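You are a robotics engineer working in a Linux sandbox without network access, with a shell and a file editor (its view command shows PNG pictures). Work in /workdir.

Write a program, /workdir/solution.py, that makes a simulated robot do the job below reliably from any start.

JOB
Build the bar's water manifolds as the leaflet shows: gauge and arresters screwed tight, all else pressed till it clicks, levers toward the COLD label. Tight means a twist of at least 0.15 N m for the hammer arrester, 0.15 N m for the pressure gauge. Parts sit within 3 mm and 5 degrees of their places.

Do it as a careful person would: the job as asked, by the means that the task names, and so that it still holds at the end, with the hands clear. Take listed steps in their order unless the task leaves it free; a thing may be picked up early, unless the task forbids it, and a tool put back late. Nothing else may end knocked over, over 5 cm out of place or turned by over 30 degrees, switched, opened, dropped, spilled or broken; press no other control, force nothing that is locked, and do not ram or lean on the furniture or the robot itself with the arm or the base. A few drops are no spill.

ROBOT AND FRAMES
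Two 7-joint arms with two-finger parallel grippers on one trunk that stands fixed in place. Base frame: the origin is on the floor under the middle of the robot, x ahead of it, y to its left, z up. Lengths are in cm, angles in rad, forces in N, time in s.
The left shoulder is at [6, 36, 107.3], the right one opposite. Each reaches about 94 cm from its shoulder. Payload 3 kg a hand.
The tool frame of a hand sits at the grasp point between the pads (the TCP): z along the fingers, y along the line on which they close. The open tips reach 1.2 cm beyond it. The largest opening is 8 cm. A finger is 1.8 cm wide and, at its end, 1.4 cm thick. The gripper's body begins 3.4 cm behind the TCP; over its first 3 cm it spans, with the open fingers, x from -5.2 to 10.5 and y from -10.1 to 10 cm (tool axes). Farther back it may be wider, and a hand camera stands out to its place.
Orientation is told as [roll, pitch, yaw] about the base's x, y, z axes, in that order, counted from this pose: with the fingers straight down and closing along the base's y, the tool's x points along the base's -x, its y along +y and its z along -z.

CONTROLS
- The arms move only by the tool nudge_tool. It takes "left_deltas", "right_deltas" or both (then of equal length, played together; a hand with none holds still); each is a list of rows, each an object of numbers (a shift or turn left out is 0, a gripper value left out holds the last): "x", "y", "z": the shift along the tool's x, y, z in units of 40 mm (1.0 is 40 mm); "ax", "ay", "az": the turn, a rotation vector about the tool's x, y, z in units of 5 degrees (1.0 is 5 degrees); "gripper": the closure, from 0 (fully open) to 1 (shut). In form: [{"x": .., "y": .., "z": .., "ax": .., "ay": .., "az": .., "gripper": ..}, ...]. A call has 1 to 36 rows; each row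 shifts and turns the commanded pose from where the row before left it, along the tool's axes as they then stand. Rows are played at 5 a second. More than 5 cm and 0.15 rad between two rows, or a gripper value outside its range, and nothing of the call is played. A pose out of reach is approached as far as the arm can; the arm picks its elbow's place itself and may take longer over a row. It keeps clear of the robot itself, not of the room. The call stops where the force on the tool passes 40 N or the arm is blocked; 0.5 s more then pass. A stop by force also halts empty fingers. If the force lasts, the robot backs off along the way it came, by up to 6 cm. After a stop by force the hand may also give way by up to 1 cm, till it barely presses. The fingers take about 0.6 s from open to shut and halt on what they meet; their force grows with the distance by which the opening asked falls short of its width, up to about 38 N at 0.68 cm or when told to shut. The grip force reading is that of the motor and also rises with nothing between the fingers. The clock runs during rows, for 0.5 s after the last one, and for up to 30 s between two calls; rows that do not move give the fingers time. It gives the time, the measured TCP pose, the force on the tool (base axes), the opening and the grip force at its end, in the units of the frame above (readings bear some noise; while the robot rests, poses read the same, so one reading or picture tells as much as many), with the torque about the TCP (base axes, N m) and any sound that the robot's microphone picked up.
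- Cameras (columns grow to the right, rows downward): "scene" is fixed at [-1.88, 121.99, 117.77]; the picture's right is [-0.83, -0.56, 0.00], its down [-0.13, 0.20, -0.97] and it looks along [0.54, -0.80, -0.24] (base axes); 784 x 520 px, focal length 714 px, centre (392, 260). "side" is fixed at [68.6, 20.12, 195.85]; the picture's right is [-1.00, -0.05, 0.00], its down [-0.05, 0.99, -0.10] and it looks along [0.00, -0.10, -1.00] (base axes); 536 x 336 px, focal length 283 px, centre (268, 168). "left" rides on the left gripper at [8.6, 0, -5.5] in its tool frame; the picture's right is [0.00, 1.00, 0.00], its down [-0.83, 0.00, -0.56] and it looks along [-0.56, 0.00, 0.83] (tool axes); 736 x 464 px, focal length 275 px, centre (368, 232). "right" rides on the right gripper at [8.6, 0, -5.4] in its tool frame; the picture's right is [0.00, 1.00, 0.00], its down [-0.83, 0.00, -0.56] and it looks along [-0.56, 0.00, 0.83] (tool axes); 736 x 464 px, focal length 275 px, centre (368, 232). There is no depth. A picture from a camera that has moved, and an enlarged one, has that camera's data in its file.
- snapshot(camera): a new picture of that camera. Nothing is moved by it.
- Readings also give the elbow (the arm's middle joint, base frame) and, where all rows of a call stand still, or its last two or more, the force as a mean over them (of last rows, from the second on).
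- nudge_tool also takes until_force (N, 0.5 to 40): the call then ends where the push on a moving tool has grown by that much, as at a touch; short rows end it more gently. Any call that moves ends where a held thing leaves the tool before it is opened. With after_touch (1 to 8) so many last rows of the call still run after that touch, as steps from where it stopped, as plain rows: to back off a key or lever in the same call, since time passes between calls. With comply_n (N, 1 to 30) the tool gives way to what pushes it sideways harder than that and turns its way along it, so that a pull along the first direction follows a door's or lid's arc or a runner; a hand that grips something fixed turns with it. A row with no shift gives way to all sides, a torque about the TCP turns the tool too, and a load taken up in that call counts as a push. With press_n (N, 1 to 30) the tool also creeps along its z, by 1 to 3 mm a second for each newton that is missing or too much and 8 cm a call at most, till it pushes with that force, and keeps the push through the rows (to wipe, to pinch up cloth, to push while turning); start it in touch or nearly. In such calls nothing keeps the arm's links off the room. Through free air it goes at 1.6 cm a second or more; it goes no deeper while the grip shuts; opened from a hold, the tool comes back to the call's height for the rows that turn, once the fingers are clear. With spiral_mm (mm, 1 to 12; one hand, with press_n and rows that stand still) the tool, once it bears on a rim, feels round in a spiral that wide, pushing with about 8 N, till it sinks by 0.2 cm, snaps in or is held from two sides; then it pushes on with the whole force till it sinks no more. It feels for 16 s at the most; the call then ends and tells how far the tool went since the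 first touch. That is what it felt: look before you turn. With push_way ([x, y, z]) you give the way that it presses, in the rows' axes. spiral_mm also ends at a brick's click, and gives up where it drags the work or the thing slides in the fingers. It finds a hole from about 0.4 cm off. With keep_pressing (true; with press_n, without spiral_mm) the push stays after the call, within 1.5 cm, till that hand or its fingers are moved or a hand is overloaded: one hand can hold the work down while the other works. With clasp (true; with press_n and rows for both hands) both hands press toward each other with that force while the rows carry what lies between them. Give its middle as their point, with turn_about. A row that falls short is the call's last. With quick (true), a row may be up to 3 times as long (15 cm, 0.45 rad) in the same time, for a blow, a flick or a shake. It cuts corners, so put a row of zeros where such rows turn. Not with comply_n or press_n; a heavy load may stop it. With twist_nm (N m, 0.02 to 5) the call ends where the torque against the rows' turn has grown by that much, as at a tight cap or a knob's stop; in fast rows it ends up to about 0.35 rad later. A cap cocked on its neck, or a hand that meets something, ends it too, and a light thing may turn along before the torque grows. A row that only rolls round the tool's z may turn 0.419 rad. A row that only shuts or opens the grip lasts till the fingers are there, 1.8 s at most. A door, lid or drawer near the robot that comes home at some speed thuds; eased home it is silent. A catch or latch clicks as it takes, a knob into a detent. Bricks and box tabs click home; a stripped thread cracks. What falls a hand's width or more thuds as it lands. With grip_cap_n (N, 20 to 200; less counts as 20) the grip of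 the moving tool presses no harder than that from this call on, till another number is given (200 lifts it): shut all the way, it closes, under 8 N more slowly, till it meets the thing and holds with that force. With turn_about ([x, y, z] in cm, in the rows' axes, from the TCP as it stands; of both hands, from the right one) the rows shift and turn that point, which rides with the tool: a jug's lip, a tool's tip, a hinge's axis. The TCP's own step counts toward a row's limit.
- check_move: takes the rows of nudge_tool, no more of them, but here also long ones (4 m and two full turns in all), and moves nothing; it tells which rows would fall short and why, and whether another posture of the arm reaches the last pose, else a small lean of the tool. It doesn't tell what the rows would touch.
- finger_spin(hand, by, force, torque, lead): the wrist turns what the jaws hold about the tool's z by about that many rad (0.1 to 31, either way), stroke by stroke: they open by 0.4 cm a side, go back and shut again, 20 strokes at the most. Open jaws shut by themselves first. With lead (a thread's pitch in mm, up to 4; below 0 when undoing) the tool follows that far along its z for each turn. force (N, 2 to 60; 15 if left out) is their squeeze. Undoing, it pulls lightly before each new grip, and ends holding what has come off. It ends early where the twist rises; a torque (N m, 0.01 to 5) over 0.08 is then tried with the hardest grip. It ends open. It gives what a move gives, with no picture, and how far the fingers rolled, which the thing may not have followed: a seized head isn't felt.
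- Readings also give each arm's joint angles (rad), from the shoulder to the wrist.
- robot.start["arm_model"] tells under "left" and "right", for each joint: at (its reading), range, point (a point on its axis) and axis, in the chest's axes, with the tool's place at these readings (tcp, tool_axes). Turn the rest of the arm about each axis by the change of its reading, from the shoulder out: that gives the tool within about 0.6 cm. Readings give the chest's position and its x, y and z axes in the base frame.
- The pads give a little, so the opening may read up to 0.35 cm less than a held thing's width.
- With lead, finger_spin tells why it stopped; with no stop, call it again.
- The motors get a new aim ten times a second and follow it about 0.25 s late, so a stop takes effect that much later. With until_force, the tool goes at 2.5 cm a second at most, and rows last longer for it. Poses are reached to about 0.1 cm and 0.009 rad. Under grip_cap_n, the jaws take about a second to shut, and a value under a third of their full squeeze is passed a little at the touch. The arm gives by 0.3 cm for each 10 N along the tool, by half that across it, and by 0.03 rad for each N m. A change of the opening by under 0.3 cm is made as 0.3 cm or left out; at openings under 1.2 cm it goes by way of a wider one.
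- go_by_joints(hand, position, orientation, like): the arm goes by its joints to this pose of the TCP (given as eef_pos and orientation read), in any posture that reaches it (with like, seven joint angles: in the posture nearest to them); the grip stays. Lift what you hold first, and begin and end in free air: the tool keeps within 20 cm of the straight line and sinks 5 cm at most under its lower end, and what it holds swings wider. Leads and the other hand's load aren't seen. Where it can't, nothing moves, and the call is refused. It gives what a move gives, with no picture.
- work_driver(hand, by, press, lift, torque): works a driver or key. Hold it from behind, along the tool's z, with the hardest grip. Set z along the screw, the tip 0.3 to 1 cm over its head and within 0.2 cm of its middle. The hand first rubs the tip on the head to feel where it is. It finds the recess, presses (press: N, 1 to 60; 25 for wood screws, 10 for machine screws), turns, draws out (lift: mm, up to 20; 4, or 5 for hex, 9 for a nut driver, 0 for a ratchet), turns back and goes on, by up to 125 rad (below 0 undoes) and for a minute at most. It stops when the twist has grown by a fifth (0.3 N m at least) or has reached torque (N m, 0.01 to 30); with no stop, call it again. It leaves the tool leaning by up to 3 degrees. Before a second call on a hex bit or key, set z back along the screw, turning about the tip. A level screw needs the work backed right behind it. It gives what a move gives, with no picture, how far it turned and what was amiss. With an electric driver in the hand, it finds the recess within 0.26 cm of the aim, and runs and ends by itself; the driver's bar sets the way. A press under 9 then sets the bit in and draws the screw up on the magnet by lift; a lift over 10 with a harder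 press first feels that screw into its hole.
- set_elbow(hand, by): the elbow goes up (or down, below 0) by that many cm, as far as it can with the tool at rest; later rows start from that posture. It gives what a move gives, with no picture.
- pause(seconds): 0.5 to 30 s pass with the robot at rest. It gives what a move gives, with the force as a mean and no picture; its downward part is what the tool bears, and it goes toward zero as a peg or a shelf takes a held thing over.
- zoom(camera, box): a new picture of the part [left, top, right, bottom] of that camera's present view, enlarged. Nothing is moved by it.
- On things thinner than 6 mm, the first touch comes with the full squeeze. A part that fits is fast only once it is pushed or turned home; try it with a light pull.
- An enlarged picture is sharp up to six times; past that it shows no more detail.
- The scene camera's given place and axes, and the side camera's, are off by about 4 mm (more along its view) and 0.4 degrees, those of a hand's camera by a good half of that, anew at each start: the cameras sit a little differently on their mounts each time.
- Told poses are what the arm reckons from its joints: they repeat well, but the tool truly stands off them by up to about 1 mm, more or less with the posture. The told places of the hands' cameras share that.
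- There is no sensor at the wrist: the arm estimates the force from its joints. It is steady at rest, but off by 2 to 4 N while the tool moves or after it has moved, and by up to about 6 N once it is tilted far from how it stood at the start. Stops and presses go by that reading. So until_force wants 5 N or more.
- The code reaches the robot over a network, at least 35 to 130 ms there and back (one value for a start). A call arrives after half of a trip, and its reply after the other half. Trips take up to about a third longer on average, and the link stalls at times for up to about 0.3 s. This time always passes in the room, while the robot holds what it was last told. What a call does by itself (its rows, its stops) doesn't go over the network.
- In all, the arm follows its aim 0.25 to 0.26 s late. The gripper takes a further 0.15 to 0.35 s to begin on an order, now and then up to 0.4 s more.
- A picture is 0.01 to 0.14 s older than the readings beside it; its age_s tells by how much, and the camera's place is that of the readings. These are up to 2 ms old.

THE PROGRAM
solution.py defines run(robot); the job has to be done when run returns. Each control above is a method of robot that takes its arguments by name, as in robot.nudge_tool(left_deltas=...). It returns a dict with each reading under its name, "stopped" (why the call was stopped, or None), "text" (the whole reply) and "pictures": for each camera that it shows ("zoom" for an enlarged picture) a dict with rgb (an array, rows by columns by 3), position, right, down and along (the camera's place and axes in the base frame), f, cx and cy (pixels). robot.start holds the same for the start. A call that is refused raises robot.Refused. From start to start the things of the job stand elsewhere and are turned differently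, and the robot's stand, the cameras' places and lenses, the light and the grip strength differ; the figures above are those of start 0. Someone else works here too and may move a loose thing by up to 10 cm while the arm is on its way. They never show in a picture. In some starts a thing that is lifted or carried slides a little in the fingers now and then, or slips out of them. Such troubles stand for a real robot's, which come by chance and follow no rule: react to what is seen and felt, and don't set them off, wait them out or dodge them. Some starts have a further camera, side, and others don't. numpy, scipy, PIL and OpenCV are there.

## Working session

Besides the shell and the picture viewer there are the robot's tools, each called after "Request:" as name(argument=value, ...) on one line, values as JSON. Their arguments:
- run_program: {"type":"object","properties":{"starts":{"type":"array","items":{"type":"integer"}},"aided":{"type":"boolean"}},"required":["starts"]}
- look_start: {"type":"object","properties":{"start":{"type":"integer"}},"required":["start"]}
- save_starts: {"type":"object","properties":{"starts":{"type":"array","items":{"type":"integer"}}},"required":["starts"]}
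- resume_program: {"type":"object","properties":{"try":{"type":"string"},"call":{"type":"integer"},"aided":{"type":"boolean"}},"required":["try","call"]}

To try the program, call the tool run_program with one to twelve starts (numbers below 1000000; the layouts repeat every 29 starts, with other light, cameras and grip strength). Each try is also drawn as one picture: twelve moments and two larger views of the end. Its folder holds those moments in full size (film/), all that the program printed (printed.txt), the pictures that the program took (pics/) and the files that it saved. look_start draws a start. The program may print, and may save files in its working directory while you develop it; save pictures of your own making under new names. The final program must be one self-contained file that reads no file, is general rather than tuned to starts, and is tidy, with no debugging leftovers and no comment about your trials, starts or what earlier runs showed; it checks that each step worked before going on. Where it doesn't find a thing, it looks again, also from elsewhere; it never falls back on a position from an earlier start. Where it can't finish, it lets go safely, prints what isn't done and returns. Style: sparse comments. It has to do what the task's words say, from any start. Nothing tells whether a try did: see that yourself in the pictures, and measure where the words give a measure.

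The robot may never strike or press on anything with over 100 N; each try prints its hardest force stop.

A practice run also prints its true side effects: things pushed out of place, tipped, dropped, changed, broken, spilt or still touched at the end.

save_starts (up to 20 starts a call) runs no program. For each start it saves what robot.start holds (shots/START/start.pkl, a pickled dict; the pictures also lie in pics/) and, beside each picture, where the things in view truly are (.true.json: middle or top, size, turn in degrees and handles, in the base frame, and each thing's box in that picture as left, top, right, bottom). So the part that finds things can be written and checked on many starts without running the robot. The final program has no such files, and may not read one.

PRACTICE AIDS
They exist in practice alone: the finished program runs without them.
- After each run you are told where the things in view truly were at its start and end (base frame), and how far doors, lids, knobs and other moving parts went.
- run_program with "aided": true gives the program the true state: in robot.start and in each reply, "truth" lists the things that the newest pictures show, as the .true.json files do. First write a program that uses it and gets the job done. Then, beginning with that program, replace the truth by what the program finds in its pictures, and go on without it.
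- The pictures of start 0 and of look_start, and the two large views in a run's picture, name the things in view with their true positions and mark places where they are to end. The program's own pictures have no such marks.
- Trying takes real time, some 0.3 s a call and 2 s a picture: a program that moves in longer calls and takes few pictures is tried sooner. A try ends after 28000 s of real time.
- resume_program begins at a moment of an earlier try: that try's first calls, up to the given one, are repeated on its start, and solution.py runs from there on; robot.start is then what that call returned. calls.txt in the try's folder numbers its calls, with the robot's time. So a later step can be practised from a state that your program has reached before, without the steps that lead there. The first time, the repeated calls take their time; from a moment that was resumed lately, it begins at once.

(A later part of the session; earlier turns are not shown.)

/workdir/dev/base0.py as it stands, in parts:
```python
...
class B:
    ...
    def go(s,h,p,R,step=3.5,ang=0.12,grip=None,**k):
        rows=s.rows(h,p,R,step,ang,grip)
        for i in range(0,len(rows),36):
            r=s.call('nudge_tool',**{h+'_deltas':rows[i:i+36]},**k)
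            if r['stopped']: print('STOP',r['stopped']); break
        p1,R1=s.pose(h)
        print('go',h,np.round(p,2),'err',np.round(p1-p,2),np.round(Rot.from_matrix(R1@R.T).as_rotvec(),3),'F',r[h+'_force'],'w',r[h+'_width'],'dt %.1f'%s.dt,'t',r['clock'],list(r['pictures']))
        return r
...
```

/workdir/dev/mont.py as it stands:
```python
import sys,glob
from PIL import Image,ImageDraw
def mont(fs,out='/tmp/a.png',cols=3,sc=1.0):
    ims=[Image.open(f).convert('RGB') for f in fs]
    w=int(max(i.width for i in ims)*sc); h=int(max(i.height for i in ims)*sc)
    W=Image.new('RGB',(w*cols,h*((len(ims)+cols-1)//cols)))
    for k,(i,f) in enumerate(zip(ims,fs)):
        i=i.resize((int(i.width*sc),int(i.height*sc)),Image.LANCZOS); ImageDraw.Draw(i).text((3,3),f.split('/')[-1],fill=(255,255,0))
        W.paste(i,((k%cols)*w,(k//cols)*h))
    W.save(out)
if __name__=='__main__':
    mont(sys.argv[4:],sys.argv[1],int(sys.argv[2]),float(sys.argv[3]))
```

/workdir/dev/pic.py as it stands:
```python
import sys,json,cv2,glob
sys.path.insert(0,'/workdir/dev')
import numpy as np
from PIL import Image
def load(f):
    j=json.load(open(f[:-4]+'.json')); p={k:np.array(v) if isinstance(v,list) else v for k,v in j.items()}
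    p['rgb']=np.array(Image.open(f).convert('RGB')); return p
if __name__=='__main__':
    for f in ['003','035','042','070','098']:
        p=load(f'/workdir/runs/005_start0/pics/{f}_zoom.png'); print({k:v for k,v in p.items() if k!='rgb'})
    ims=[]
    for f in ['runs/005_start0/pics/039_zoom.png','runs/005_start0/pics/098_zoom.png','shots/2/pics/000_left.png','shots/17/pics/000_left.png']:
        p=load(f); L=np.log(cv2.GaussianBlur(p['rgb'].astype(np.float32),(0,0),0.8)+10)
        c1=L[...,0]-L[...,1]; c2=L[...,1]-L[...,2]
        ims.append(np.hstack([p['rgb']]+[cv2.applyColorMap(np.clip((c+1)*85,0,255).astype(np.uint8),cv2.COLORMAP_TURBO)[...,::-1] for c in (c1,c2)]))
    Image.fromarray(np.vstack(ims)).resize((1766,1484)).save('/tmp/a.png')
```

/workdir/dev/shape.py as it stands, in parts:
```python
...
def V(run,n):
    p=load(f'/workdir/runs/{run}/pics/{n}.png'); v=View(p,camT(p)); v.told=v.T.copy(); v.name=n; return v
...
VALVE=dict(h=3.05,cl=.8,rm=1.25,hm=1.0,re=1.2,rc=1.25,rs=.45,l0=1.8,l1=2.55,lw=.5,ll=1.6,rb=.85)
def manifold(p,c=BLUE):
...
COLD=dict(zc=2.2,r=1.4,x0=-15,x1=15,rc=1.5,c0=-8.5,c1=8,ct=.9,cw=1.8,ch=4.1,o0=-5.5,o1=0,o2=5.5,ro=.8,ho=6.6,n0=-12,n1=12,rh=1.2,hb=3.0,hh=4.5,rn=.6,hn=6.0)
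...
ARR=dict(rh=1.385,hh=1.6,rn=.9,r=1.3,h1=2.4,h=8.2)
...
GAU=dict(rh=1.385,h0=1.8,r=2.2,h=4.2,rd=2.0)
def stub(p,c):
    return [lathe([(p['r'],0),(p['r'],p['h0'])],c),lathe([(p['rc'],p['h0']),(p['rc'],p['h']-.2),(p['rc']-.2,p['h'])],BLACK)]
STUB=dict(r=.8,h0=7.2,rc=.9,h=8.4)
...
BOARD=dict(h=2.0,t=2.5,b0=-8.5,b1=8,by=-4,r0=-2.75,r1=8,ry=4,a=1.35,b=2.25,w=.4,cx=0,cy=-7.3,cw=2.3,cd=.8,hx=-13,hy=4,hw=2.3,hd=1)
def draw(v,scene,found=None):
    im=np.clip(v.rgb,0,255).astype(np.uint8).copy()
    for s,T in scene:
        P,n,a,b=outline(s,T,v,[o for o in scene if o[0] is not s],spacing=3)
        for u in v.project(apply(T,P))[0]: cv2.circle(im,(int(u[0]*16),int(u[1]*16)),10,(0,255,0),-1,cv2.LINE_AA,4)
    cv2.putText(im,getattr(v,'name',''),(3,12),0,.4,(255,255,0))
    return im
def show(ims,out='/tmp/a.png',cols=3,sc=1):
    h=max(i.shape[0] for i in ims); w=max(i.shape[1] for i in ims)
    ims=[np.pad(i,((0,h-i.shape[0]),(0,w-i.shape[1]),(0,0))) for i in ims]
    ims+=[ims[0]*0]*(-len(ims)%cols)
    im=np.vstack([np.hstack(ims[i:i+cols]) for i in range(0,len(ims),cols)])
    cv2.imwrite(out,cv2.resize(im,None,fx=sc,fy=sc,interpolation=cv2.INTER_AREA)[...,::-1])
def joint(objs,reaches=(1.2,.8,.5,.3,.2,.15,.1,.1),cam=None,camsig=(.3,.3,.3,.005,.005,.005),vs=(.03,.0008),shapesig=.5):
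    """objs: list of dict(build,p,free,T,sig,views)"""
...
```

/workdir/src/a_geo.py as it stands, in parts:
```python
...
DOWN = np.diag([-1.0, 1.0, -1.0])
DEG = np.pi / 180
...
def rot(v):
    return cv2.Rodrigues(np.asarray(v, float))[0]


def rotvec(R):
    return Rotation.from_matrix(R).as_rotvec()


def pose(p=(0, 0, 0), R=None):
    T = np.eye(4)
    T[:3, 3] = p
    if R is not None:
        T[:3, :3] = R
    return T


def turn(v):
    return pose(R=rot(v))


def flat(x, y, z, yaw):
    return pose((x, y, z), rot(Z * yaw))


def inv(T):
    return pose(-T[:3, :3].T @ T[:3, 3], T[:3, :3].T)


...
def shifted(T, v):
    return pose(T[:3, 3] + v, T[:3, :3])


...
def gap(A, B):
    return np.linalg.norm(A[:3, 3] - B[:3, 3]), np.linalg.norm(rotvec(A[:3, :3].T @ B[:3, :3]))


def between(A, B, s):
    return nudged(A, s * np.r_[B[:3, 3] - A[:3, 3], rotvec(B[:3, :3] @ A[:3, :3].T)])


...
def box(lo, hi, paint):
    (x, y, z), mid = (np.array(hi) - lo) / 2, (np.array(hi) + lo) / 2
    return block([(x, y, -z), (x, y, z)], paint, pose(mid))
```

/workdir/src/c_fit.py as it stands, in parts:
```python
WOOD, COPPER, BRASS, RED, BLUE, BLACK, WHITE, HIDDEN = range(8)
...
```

View /tmp/a.png

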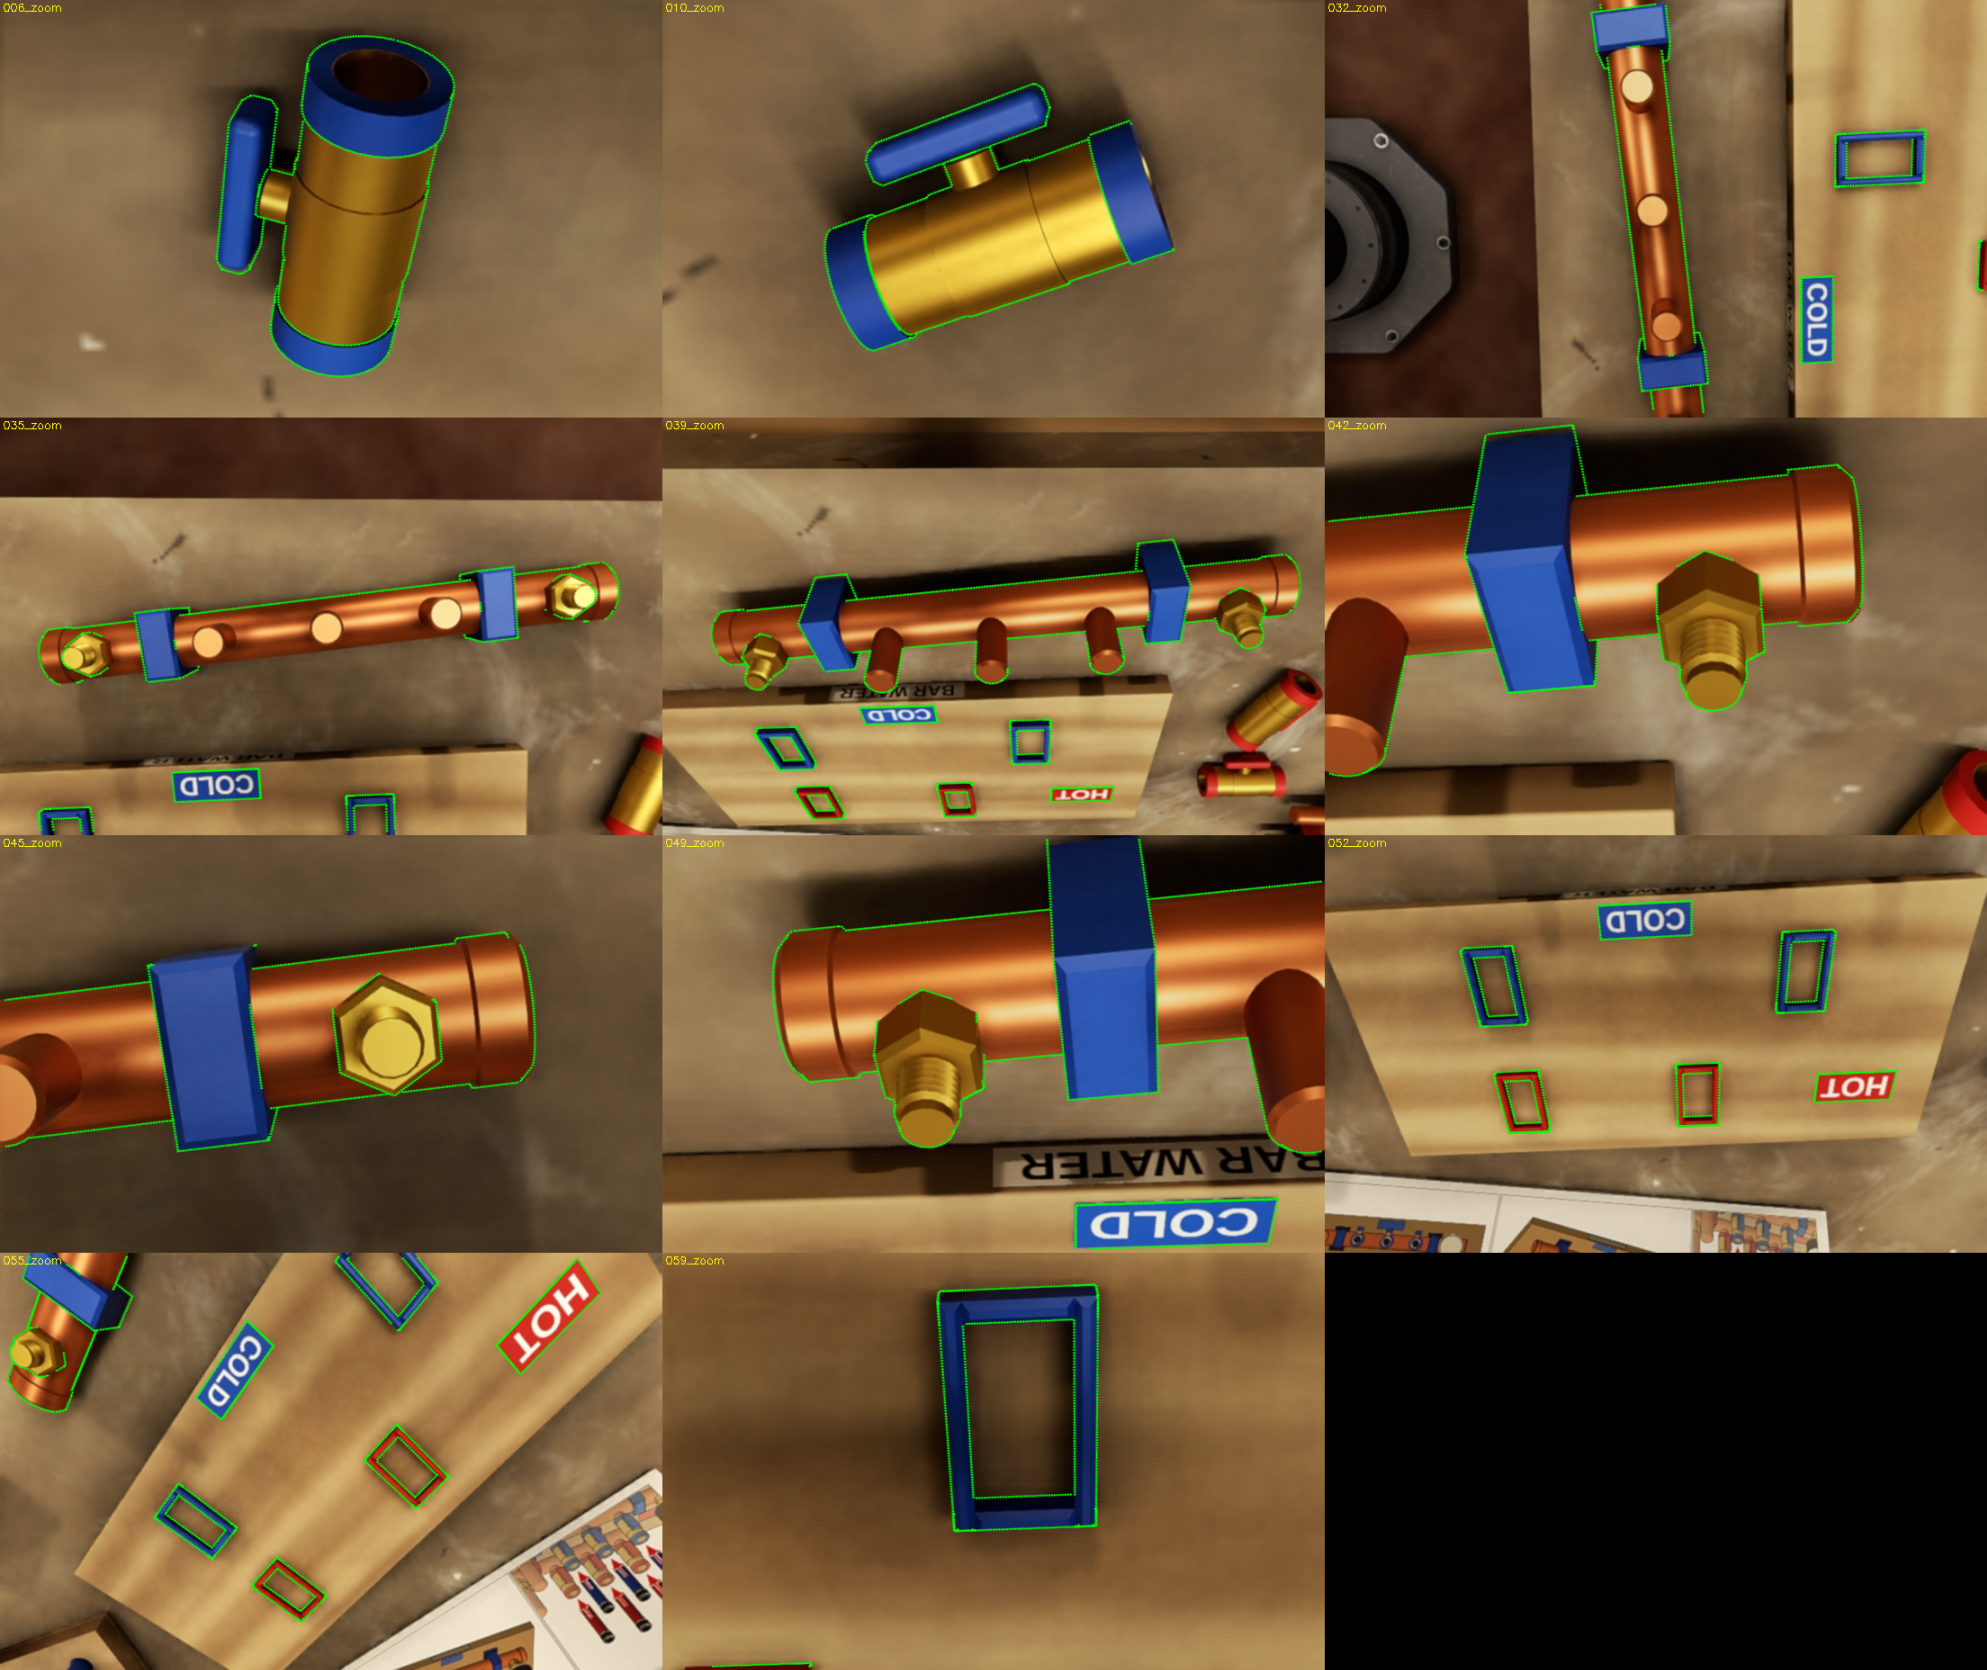

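```bash
cd /workdir; cat > /tmp/s1.py <<'E'
exec(open('/workdir/dev/shape.py').read())
r='005_start0'
vv=[V(r,f'{n:03d}_zoom') for n in (3,6,10,13,17,20,23,27)]
T=flat(65.3,44.0,75.25,np.radians(172))@turn(Y*np.pi/2)@turn(-Z*np.radians(14))
mv=[V(r,f'{n:03d}_zoom') for n in (32,35,39,42,45,49)]
bv=[V(r,f'{n:03d}_zoom') for n in (52,55,59)]+[mv[0],mv[1],mv[2]]
hv=[V(r,f'{n:03d}_zoom') for n in (62,65)]+[V(r,f'{n:03d}_left') for n in (61,51)]+[V('003_start0','009_zoom')]
BOARD.update(h=1.8,by=-4.2,ry=3.8,b0=-8.8,b1=8.8,r1=8.8,cy=-7.4,hy=3.8,cw=2.5,hw=2.5,cd=.9,hd=1.1)
COLD.update(c0=-8.8,c1=8.8,n0=-12.2,n1=12.2,x0=-15.1,x1=15.1,zc=2.3,ch=4,hh=4.7,rh=1.1,ho=6.7)
HOT=dict(COLD); del HOT['n0']; HOT.update(c0=-2.75,x0=-8.6)
TH=flat(94.2,37.9,75.8,np.radians(-3))@turn(X*np.pi/2)@pose((-3.25,-0,-3.3))
objs=[dict(build=valve,p=VALVE,free=[k for k in VALVE if k not in('hm','rb')],T=T,sig=[1,1,.02,.2,.2,.2],views=vv),
 dict(build=manifold,p=COLD,free=[k for k in COLD if k not in('o1',)],T=flat(61.8,9.1,74,np.radians(-83)),sig=[1,1,.001,1e-5,1e-5,.1],views=mv),
 dict(build=lambda p:manifold(p,RED),p=HOT,free=['x0','c0','o0','o2','n1','x1','o1'],T=TH,sig=[1,1,.02,.02,.001,.1],views=hv),
 dict(build=board,p=BOARD,free=[k for k in BOARD if k not in('b0',)],T=flat(78.4,3.1,74,np.radians(-87)),sig=[.1,.1,.001,1e-5,1e-5,.02],views=bv)]
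views,sc,cam=joint(objs)
ims=[draw(v,sc) for v in hv]
av=[V(r,f'{n:03d}_zoom') for n in (70,73,77,81)]
gv=[V(r,f'{n:03d}_zoom') for n in (84,88,91)]
sv=[V(r,f'{n:03d}_zoom') for n in (95,98,101)]
objs=[dict(build=arrester,p=ARR,free=list(ARR),T=flat(62.7,-17.4,75.3,np.radians(-77))@turn(Y*np.pi/2)@pose((0,0,-4.1))@turn(Z*np.pi/6),sig=[1,1,.03,.1,.1,.1],views=av),
 dict(build=gauge,p=GAU,free=['h0','r','h','rd'],T=flat(61.6,-31.7,74,0),sig=[1,1,.001,1e-5,1e-5,1e-5],views=gv)]
for c,p in ((RED,(80.7,-23.9)),(RED,(72.7,-26.8)),(RED,(75.6,-34.8)),(BLUE,(75.3,-21.4)),(BLUE,(78.1,-29.4)),(BLUE,(70.2,-32.2))):
    objs.append(dict(build=lambda q,c=c:stub(q,c)+[box((-2,-2,-1),(2,2,2.0),HIDDEN)],p=STUB,free=list(STUB),T=flat(*p,74.8,0),sig=[.1,.1,.001,.01,.01,1e-5],views=sv))
views,sc,cam=joint(objs)
show(ims[:3]+[draw(v,sc) for v in views[1:]],cols=3,sc=.85)
E
time python3 /tmp/s1.py
```

```text
rms 0.017241151327412482 inl 0.7502878194796224 cam [ 0.199 -0.006  0.404] [ 0.005 -0.016 -0.073]
view dev [0.0175 0.0132 0.0174 0.0002 0.0003 0.0002]
{'h': 3.044, 'cl': 0.805, 'rm': 1.234, 're': 1.196, 'rc': 1.26, 'rs': 0.465, 'l0': 1.786, 'l1': 2.467, 'lw': 0.492, 'll': 1.702}
  T [65.302 43.957 75.246] [-90.    76.14  82.07]
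{'zc': 2.067, 'r': 1.427, 'x0': -15.099, 'x1': 15.152, 'rc': 1.521, 'c0': -8.811, 'c1': 8.82, 'ct': 0.902, 'cw': 1.807, 'ch': 3.77, 'o0': -5.502, 'o2': 5.514, 'ro': 0.786, 'ho': 6.503, 'n0': -12.221, 'n1': 12.23, 'rh': 1.102, 'hb': 3.228, 'hh': 4.463, 'rn': 0.603, 'hn': 5.789}
  T [61.834  9.063 74.   ] [ -0.    -0.   -82.92]
{'x0': -8.563, 'c0': -2.731, 'o0': -5.5, 'o2': 5.481, 'n1': 12.17, 'x1': 15.154, 'o1': 0.016}
  T [91.061 41.447 75.782] [ 8.979e+01 -3.000e-02 -3.070e+00]
{'h': 1.718, 't': 2.382, 'b1': 8.823, 'by': -4.059, 'r0': -2.744, 'r1': 8.823, 'ry': 3.944, 'a': 1.362, 'b': 2.264, 'w': 0.404, 'cx': 0.009, 'cy': -7.31, 'cw': 2.491, 'cd': 0.889, 'hx': -12.996, 'hy': 3.944, 'hw': 2.489, 'hd': 1.086}
  T [78.422  3.067 74.   ] [ -0.     0.   -87.18]
rms 0.011292177058692903 inl 0.8280060882800608 cam [-0.238 -0.108 -0.212] [ 0.108 -0.17   0.168]
view dev [0.0096 0.0117 0.0099 0.0002 0.0002 0.0002]
{'rh': 1.388, 'hh': 1.507, 'rn': 1.229, 'r': 1.291, 'h1': 2.799, 'h': 8.181}
  T [ 61.756 -13.301  75.303] [90.57 59.67 13.12]
{'h0': 1.495, 'r': 2.294, 'h': 3.743, 'rd': 2.053}
  T [ 61.21  -31.868  74.   ] [-0. -0. -0.]
{'r': 0.772, 'h0': 7.16, 'rc': 0.904, 'h': 8.463}
  T [ 80.697 -23.899  74.8  ] [-0.04 -0.18  0.  ]
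{'r': 0.772, 'h0': 7.16, 'rc': 0.904, 'h': 8.463}
  T [ 72.696 -26.742  74.8  ] [-0.    0.01 -0.  ]
{'r': 0.772, 'h0': 7.16, 'rc': 0.904, 'h': 8.463}
  T [ 75.582 -34.733  74.8  ] [-0.15 -0.3   0.  ]
{'r': 0.772, 'h0': 7.16, 'rc': 0.904, 'h': 8.463}
  T [ 75.271 -21.333  74.8  ] [-0.02 -0.12  0.  ]
{'r': 0.772, 'h0': 7.16, 'rc': 0.904, 'h': 8.463}
  T [ 78.107 -29.313  74.8  ] [-0.06 -0.05  0.  ]
{'r': 0.772, 'h0': 7.16, 'rc': 0.904, 'h': 8.463}
  T [ 70.161 -32.156  74.8  ] [-0.06 -0.22  0.  ]
real	0m17.893s
user	0m21.206s
sys	0m0.343s
```

View /tmp/a.png

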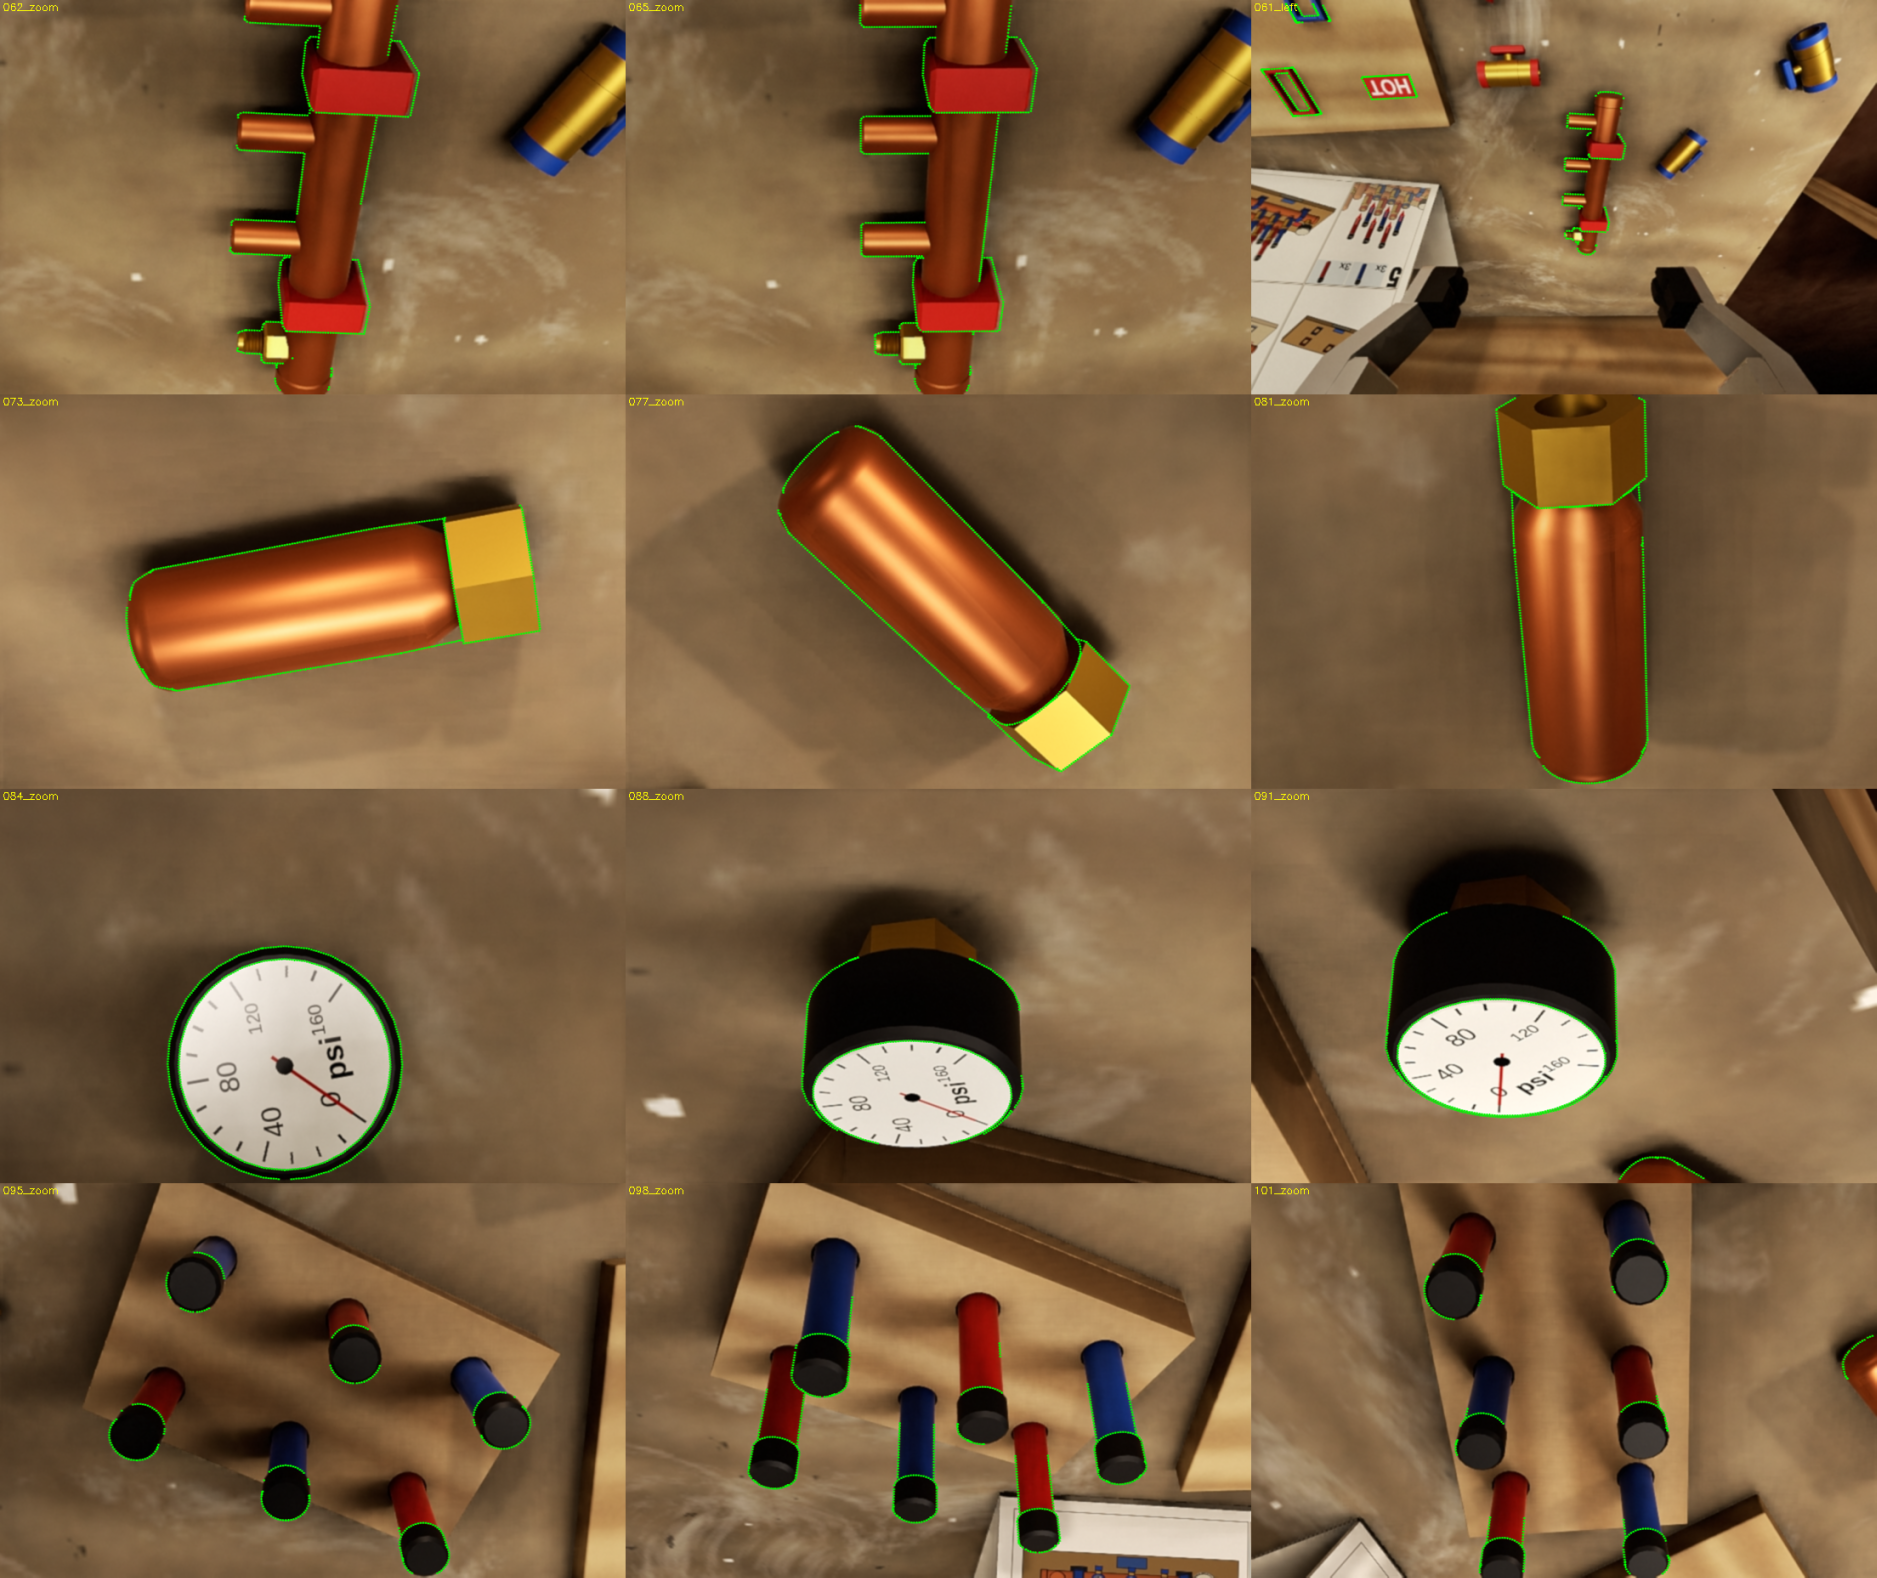

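```bash
cd /workdir; cat > dev/ex.py <<'E'
exec(open('/workdir/src/a_geo.py').read())
import time
def ori2R(o): return Rotation.from_euler('xyz',o).as_matrix()@DOWN
def R2ori(R): return Rotation.from_matrix(R@DOWN).as_euler('xyz')
def tool(p,yaw=0,pitch=0,roll=0): return pose(p,rot(Z*yaw*DEG)@rot(Y*pitch*DEG)@rot(X*roll*DEG)@DOWN)
class Ex:
    def __init__(s,robot): s.r=robot; s.last=robot.start; s.truth=robot.start.get('truth')
    def T(s,h): return pose(s.last[h+'_eef_pos'],ori2R(s.last[h+'_orientation']))
    def call(s,name,**k):
        t=time.time(); r=getattr(s.r,name)(**k); s.dt=time.time()-t
        if 'left_eef_pos' in r: s.last=r
        if 'truth' in r: s.truth=r['truth']
        return r
    def say(s,h,tag=''):
        r=s.last
        extra=[l for l in r['text'].split('\n') if not any(l.startswith(k) for k in('left_','right_','chest','clock','left joints','right joints','truth'))]
        print(tag,h[0],r[h+'_eef_pos'],r[h+'_orientation'],'F',r[h+'_force'],'M',r[h+'_torque'],'w',r[h+'_width'],r[h+'_gripper_force'],'t',r['clock'],'dt%.1f'%s.dt,extra,r['stopped'] or '')
    def rows(s,A,B,step=3.5,ang=.12):
        d,a=gap(A,B); n=int(max(1,np.ceil(d/step),np.ceil(a/ang))); out=[]
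        for i in range(n):
            D=inv(between(A,B,i/n))@between(A,B,(i+1)/n)
            out.append(dict(zip(('x','y','z','ax','ay','az'),map(float,np.r_[D[:3,3]/4,rotvec(D[:3,:3])/(5*DEG)]))))
        return out
    def go(s,h,T,step=3.5,ang=.12,w=None,tag='go',still=0,**k):
        rows=s.rows(s.T(h),T,step,ang)+[{'x':0}]*still
        if w is not None: rows[0]['gripper']=1-w/8
        for i in range(0,len(rows),36):
            r=s.call('nudge_tool',**{h+'_deltas':rows[i:i+36]},**k)
            if r['stopped']: break
        e=s.T(h); s.say(h,tag+' err%s'%np.r_[e[:3,3]-T[:3,3],rotvec(e[:3,:3]@T[:3,:3].T)/DEG].round(2)); return r
    def up(s,h,d,**k): return s.go(h,shifted(s.T(h),Z*d),**k)
    def grip(s,h,w,**k):
        s.call('nudge_tool',**{h+'_deltas':[{'gripper':1-w/8}]},**k); s.say(h,'grip')
    def still(s,h,n,tag='still',**k):
        r=s.call('nudge_tool',**{h+'_deltas':[{'x':0}]*n},**k); s.say(h,tag); return r
    def find(s,name): return [t for t in s.truth if t['name']==name]
    def shot(s,h,box=None):
        return s.call('zoom',camera=h,box=box) if box else s.call('snapshot',camera=h)
    def scene(s,P,half=10,cam='scene'):
        c=s.r.start['pictures'][cam] if not hasattr(s,'sc') else s.sc
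        d=np.array(P)-c['position']; z=d@c['along']; u=c['cx']+c['f']*(d@c['right'])/z; v=c['cy']+c['f']*(d@c['down'])/z; hh=half*c['f']/z; H,W=c['rgb'].shape[:2]
        return s.call('zoom',camera=cam,box=[int(max(0,u-1.5*hh)),int(max(0,v-hh)),int(min(W,u+1.5*hh)),int(min(H,v+hh))])
E
cat > solution.py <<'E'
exec(open('/workdir/dev/ex.py').read())
def run(robot):
    e=Ex(robot); h='left'
    e.go('right',tool([45,-50,105]))
    for i in range(3): e.still(h,1)
    for i in range(4): e.call('nudge_tool',left_deltas=[{'x':0.01}]); e.say(h,'tiny')
    m=e.find('cold manifold')[0]; b=e.find('manifold board')[0]; print(m,b)
    M=flat(*m['centre'][:2],74,m['yaw']*DEG); B=flat(*b['centre'][:2],74,b['yaw']*DEG)
    G=tool([0,0,4.9],90)
    e.go(h,shifted(M@G,Z*15),w=3.5); e.shot(h)
    e.go(h,shifted(M@G,Z*4)); e.go(h,M@G,step=1)
    e.call('pause',seconds=1); e.say(h)
    e.grip(h,0); e.up(h,6,step=1.5); e.call('pause',seconds=1); e.say(h,'lifted'); e.shot(h)
    S=B@pose([0,-4,1.8])
    e.go(h,shifted(S@G,Z*4)); e.go(h,shifted(S@G,Z*1.2),step=1); e.shot(h); e.scene(S[:3,3],12)
    e.go(h,shifted(S@G,-Z*.3),step=.1,until_force=8); e.shot(h)
    for p in (8,14,20,30): e.still(h,10,'press%d'%p,press_n=p)
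    e.shot(h); e.scene(S[:3,3],12); print(e.find('cold manifold'),e.find('manifold board'))
    e.up(h,0.15)
    for i in range(6): e.go(h,shifted(e.T(h),-X*1),step=.3,tag='drag')
    e.shot(h); print(e.find('cold manifold'),e.find('manifold board'))
    for i in range(4): e.up(h,0.3,step=.1,tag='pull')
    e.shot(h); e.scene(S[:3,3],12); print(e.find('cold manifold'),e.find('manifold board'))
    e.up(h,-1.5,step=.2,until_force=15)
    e.grip(h,4); e.up(h,15)
E
```

```text
(no output)
```

Request:
run_program(starts=[12], aided=true)

```text
start 12: the program ran to its end; ended at 54 s after 46 calls; force stops 0; side effects: none; picture: runs/007_start12/film.png
truly, at the start (base frame, cm): manifold board middle [69.0, -2.3, 75.3], turned -89.0 degrees; hot manifold middle [83.0, 9.2, 75.8], turned -90.0 degrees; hot valve middle [72.5, 24.7, 75.1], turned -18.0 degrees; pipe stub middle [78.0, -25.4, 79.0], turned -83.0 degrees; hot valve middle [61.3, 25.7, 75.1], turned -55.0 degrees; pipe stub middle [72.9, -32.2, 79.0], turned -83.0 degrees; hot valve middle [85.4, 38.9, 75.1], turned 36.0 degrees; pipe stub middle [79.6, -37.3, 79.0], turned -83.0 degrees; hammer arrester middle [61.3, -34.3, 75.3], turned 64.0 degrees; cold manifold middle [52.8, 2.3, 77.3], turned -92.0 degrees; cold valve middle [47.6, 21.0, 75.1], turned -91.0 degrees; pipe stub middle [72.1, -26.2, 79.0], turned -83.0 degrees; cold valve middle [62.3, 47.6, 75.1], turned -131.0 degrees; pipe stub middle [78.8, -31.4, 79.0], turned -83.0 degrees; cold valve middle [57.5, 33.1, 75.1], turned -86.0 degrees; pipe stub middle [73.6, -38.1, 79.0], turned -83.0 degrees
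truly, at the end (base frame, cm): manifold board middle [63.2, -2.3, 75.3], turned -90.0 degrees; hot manifold middle [83.0, 9.2, 75.8], turned -90.0 degrees; hot valve middle [72.5, 24.7, 75.1], turned -18.0 degrees; pipe stub middle [78.0, -25.4, 79.0], turned -83.0 degrees; hot valve middle [61.3, 25.7, 75.1], turned -55.0 degrees; pipe stub middle [72.9, -32.2, 79.0], turned -83.0 degrees; hot valve middle [85.4, 38.9, 75.1], turned 36.0 degrees; pipe stub middle [79.6, -37.3, 79.0], turned -83.0 degrees; hammer arrester middle [61.3, -34.3, 75.3], turned 64.0 degrees; cold manifold middle [59.2, -2.3, 79.1], turned -90.0 degrees; cold valve middle [47.6, 21.0, 75.1], turned -92.0 degrees; pipe stub middle [72.1, -26.2, 79.0], turned -83.0 degrees; cold valve middle [62.3, 47.6, 75.1], turned -131.0 degrees; pipe stub middle [78.8, -31.4, 79.0], turned -83.0 degrees; cold valve middle [57.5, 33.1, 75.1], turned -86.0 degrees; pipe stub middle [73.6, -38.1, 79.0], turned -83.0 degrees
0.05, 0.08] w 1.57 43.3 t 40.7 dt1.4 [] 
drag err[ 0.06 -0.02  0.01  0.11  0.12  0.  ] l [61.77, -2.35, 80.66] [-0.001, -0.012, 0.019] F [10.3, 4.3, 16.6] M [0.03, 0.02, -0.09] w 1.57 44.5 t 42.1 dt1.7 [] 
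drag err[ 0.04 -0.02  0.01 -0.06 -0.12 -0.  ] l [60.81, -2.37, 80.67] [-0.002, -0.014, 0.019] F [11.5, 2.1, 16.8] M [0.07, -0.04, 0.15] w 1.57 43.5 t 43.5 dt1.5 [] 
drag err[-0.02 -0.03 -0.01 -0.06  0.11 -0.12] l [59.79, -2.4, 80.66] [-0.003, -0.012, 0.017] F [10.3, 2.9, 18.0] M [0.37, 0.1, 0.01] w 1.57 43.8 t 44.9 dt1.5 [] 
[{'name': 'cold manifold', 'centre': [59.9, -2.4, 79.1], 'size': [30.0, 3.6, 6.6], 'yaw': -90.0, 'tilt': 0, 'foot_top_z': [75.8, 82.4]}] [{'name': 'manifold board', 'centre': [63.9, -2.4, 75.3], 'size': [36.0, 17.0, 2.5], 'yaw': -90.0, 'tilt': 0, 'foot_top_z': [74.0, 76.5]}]
pull err[-0.17 -0.02 -0.3   0.06  0.    0.  ] l [59.62, -2.42, 80.66] [-0.002, -0.012, 0.017] F [7.9, 3.1, 14.7] M [0.32, 0.1, 0.22] w 1.57 43.9 t 46.1 dt1.2 [] 
pull err[-0.16  0.04 -0.31 -0.    0.11 -0.  ] l [59.46, -2.38, 80.65] [-0.002, -0.01, 0.017] F [6.0, 3.0, 9.6] M [0.2, 0.09, 0.17] w 1.57 44.2 t 47.3 dt1.4 [] 
pull err[-0.1   0.   -0.3  -0.    0.17  0.  ] l [59.36, -2.38, 80.65] [-0.002, -0.007, 0.017] F [5.2, 1.7, 4.4] M [0.1, -0.05, 0.14] w 1.57 44.2 t 48.4 dt1.2 [] 
pull err[-0.15  0.01 -0.3   0.    0.    0.  ] l [59.21, -2.37, 80.65] [-0.002, -0.007, 0.017] F [3.9, 1.2, -0.1] M [-0.05, -0.14, 0.27] w 1.57 43.9 t 49.6 dt1.1 [] 
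[{'name': 'cold manifold', 'centre': [59.3, -2.4, 79.1], 'size': [30.0, 3.6, 6.6], 'yaw': -90.0, 'tilt': 0, 'foot_top_z': [75.8, 82.4]}] [{'name': 'manifold board', 'centre': [63.3, -2.4, 75.3], 'size': [36.0, 17.0, 2.5], 'yaw': -90.0, 'tilt': 0, 'foot_top_z': [74.0, 76.5]}]
go err[-0.04  0.02  1.5   0.    0.   -0.11] l [59.17, -2.35, 80.65] [-0.002, -0.007, 0.015] F [3.1, 0.9, -2.7] M [0.04, 0.16, 0.3] w 1.57 43.8 t 51.4 dt1.6 ["stopped in row 5 (left hand): the force on the tool changed by as much as was asked; the commanded pose now lies on the row's line, as far along as the tool got"] stopped in row 5 (left hand): the force on the tool changed by as much as was asked; the commanded pose now lies on the row's line, as far along as the tool got
grip l [58.99, -2.44, 80.65] [-0.001, -0.005, 0.016] F [-0.2, 0.9, -0.3] M [-0.08, -0.09, 0.02] w 3.99 0.0 t 52.7 dt1.2 [] 
go err[ 0.    0.05 -0.02 -0.23  0.28 -0.  ] l [58.99, -2.39, 95.63] [-0.005, 0.0, 0.016] F [-0.8, 0.4, -0.1] M [-0.02, -0.07, 0.07] w 3.99 0.1 t 54.3 dt0.8 []
```

```bash
cd /workdir; head -32 runs/007_start12/printed.txt | cut -c1-420; python3 dev/mont.py /tmp/a.png 3 0.8 $(ls runs/007_start12/pics/0*.png | tail -9)
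```

```text
go err[ 0.01  0.06  0.01  0.23 -0.11  0.11] r [45.01, -49.94, 105.01] [0.004, -0.002, 0.002] F [-0.7, 0.3, -0.7] M [0.0, -0.07, 0.0] w 8.01 0.1 t 2.6 dt1.2 [] 
still l [60.36, 27.04, 106.99] [0.0, 0.0, 0.0] F [0.1, 0.6, -1.1] M [-0.06, -0.04, 0.08] w 8.01 0.0 t 3.4 dt0.4 [] 
still l [60.36, 27.04, 106.99] [0.0, 0.0, 0.0] F [0.1, 0.5, -1.0] M [-0.05, -0.04, 0.08] w 8.01 0.0 t 4.1 dt0.4 [] 
still l [60.36, 27.04, 106.99] [0.0, 0.0, 0.0] F [0.1, 0.6, -1.0] M [-0.06, -0.04, 0.08] w 8.01 0.0 t 4.9 dt0.3 [] 
tiny l [60.36, 27.04, 106.99] [0.0, 0.0, 0.0] F [0.1, 0.6, -1.0] M [-0.07, -0.04, 0.08] w 8.01 0.1 t 5.7 dt0.4 [] 
tiny l [60.25, 27.0, 107.0] [0.0, 0.0, 0.0] F [0.7, 1.1, -0.6] M [-0.05, 0.07, 0.12] w 8.01 0.0 t 6.4 dt0.6 [] 
tiny l [60.26, 27.01, 107.0] [0.0, 0.0, 0.0] F [0.7, 1.2, -0.7] M [-0.05, 0.06, 0.12] w 8.01 0.0 t 7.2 dt0.4 [] 
tiny l [60.26, 27.01, 107.0] [0.0, 0.0, 0.0] F [0.8, 1.1, -0.7] M [-0.04, 0.07, 0.12] w 8.01 0.1 t 8.0 dt0.4 [] 
{'name': 'cold manifold', 'centre': [52.8, 2.3, 77.3], 'size': [30.0, 3.6, 6.6], 'yaw': -92.0, 'tilt': 0, 'foot_top_z': [74.0, 80.6]} {'name': 'manifold board', 'centre': [69.0, -2.3, 75.3], 'size': [36.0, 17.0, 2.5], 'yaw': -89.0, 'tilt': 0, 'foot_top_z': [74.0, 76.5]}
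go err[-0.1  -0.02 -0.05  0.11 -0.12  0.11] l [52.7, 2.28, 93.85] [0.002, -0.002, -0.033] F [-0.8, 1.8, 0.0] M [-0.16, 0.03, 0.12] w 3.5 0.1 t 10.3 dt1.1 [] 
go err[ 0.02 -0.04  0.02  0.    0.    0.11] l [52.82, 2.26, 82.92] [0.0, 0.0, -0.033] F [-1.5, 1.3, -0.4] M [-0.16, -0.1, 0.16] w 3.5 0.0 t 11.8 dt0.6 [] 
go err[-0.02 -0.01  0.01  0.    0.   -0.41] l [52.78, 2.29, 78.91] [0.0, 0.0, -0.042] F [-1.5, 0.6, 0.6] M [-0.05, -0.19, 0.04] w 3.5 0.1 t 13.4 dt0.9 [] 
 l [52.8, 2.3, 78.94] [0.0, 0.0, -0.042] F [-1.4, 0.6, 0.5] M [-0.05, -0.2, 0.04] w 3.5 0.1 t 14.9 dt0.7 [] 
grip l [52.78, 2.3, 78.93] [0.0, 0.0, -0.042] F [-2.4, 1.1, 1.9] M [0.37, -0.22, 0.11] w 1.57 44.4 t 16.1 dt0.8 [] 
go err[ 0.05  0.14 -0.02  0.    0.06 -0.  ] l [52.83, 2.44, 84.91] [0.0, 0.001, -0.042] F [-1.8, 1.1, -5.1] M [-0.01, -0.14, 0.08] w 1.57 43.9 t 17.5 dt1.1 [] 
lifted l [52.83, 2.41, 84.91] [0.0, 0.0, -0.042] F [-1.9, 1.1, -4.8] M [-0.13, -0.14, 0.08] w 1.57 44.2 t 19.0 dt1.2 [] 
go err[-0.   -0.06  0.02 -0.    0.11  0.2 ] l [65.0, -2.43, 84.72] [0.0, 0.002, 0.021] F [-2.3, 1.9, -5.7] M [-0.35, -0.31, 0.18] w 1.57 43.5 t 20.5 dt1.0 [] 
go err[-0.01  0.02 -0.06  0.11  0.12  0.2 ] l [64.99, -2.35, 81.84] [0.002, 0.002, 0.021] F [-1.2, 1.4, -4.1] M [-0.28, -0.14, 0.11] w 1.57 43.7 t 21.6 dt0.8 [] 
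go err[-0.03 -0.01  0.45 -0.11 -0.    0.03] l [64.97, -2.38, 80.85] [-0.002, 0.0, 0.018] F [-1.3, 1.4, -2.3] M [-0.12, -0.17, 0.16] w 1.57 44.1 t 25.4 dt2.5 ["stopped in row 15 (left hand): the force on the tool changed by as much as was asked; the commanded pose now lies on the row's line, as far along as the tool got"] stopped in row 15 (left hand): the force on the tool changed by as much as was asked; the command
press8 l [64.99, -2.43, 80.84] [-0.002, 0.0, 0.019] F [-3.5, 2.4, 4.5] M [-0.08, -0.15, 0.19] w 1.57 44.1 t 28.0 dt1.9 [] 
press14 l [65.0, -2.43, 80.83] [-0.002, -0.002, 0.019] F [-4.8, 2.6, 10.4] M [-0.04, -0.05, 0.19] w 1.57 43.8 t 30.6 dt1.9 [] 
press20 l [65.01, -2.43, 80.85] [-0.002, -0.002, 0.019] F [-8.0, 4.5, 17.5] M [0.01, -0.05, 0.19] w 1.57 44.4 t 33.1 dt2.3 [] 
press30 l [64.98, -2.42, 80.73] [-0.004, -0.004, 0.018] F [-12.3, 7.6, 26.8] M [-0.13, 0.03, 0.22] w 1.57 43.7 t 35.7 dt2.1 ['heard: snap'] 
[{'name': 'cold manifold', 'centre': [65.0, -2.4, 79.1], 'size': [30.0, 3.6, 6.6], 'yaw': -89.0, 'tilt': 0, 'foot_top_z': [75.8, 82.4]}] [{'name': 'manifold board', 'centre': [69.0, -2.3, 75.3], 'size': [36.0, 17.0, 2.5], 'yaw': -89.0, 'tilt': 0, 'foot_top_z': [74.0, 76.5]}]
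go err[ 0.    0.   -0.15  0.    0.    0.  ] l [64.98, -2.42, 80.73] [-0.004, -0.004, 0.018] F [-10.2, 6.1, 22.2] M [-0.24, -0.1, 0.23] w 1.57 44.3 t 36.6 dt0.6 [] 
drag err[ 0.72  0.04  0.01 -0.05 -0.29 -0.  ] l [64.7, -2.38, 80.74] [-0.005, -0.009, 0.018] F [11.1, 1.1, 17.7] M [0.1, 0.42, 0.18] w 1.57 44.2 t 38.0 dt1.1 [] 
drag err[ 0.03  0.06 -0.03  0.   -0.23  0.06] l [63.73, -2.32, 80.71] [-0.005, -0.013, 0.019] F [9.0, 3.5, 16.5] M [-0.05, -0.11, 0.1] w 1.57 43.7 t 39.4 dt1.3 [] 
drag err[-0.02 -0.01 -0.06  0.12 -0.06  0.  ] l [62.71, -2.33, 80.65] [-0.003, -0.014, 0.019] F [9.8, 3.9, 16.2] M [0.03, -0.05, 0.08] w 1.57 43.3 t 40.7 dt1.4 [] 
drag err[ 0.06 -0.02  0.01  0.11  0.12  0.  ] l [61.77, -2.35, 80.66] [-0.001, -0.012, 0.019] F [10.3, 4.3, 16.6] M [0.03, 0.02, -0.09] w 1.57 44.5 t 42.1 dt1.7 [] 
drag err[ 0.04 -0.02  0.01 -0.06 -0.12 -0.  ] l [60.81, -2.37, 80.67] [-0.002, -0.014, 0.019] F [11.5, 2.1, 16.8] M [0.07, -0.04, 0.15] w 1.57 43.5 t 43.5 dt1.5 [] 
drag err[-0.02 -0.03 -0.01 -0.06  0.11 -0.12] l [59.79, -2.4, 80.66] [-0.003, -0.012, 0.017] F [10.3, 2.9, 18.0] M [0.37, 0.1, 0.01] w 1.57 43.8 t 44.9 dt1.5 [] 
[{'name': 'cold manifold', 'centre': [59.9, -2.4, 79.1], 'size': [30.0, 3.6, 6.6], 'yaw': -90.0, 'tilt': 0, 'foot_top_z': [75.8, 82.4]}] [{'name': 'manifold board', 'centre': [63.9, -2.4, 75.3], 'size': [36.0, 17.0, 2.5], 'yaw': -90.0, 'tilt': 0, 'foot_top_z': [74.0, 76.5]}]
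```

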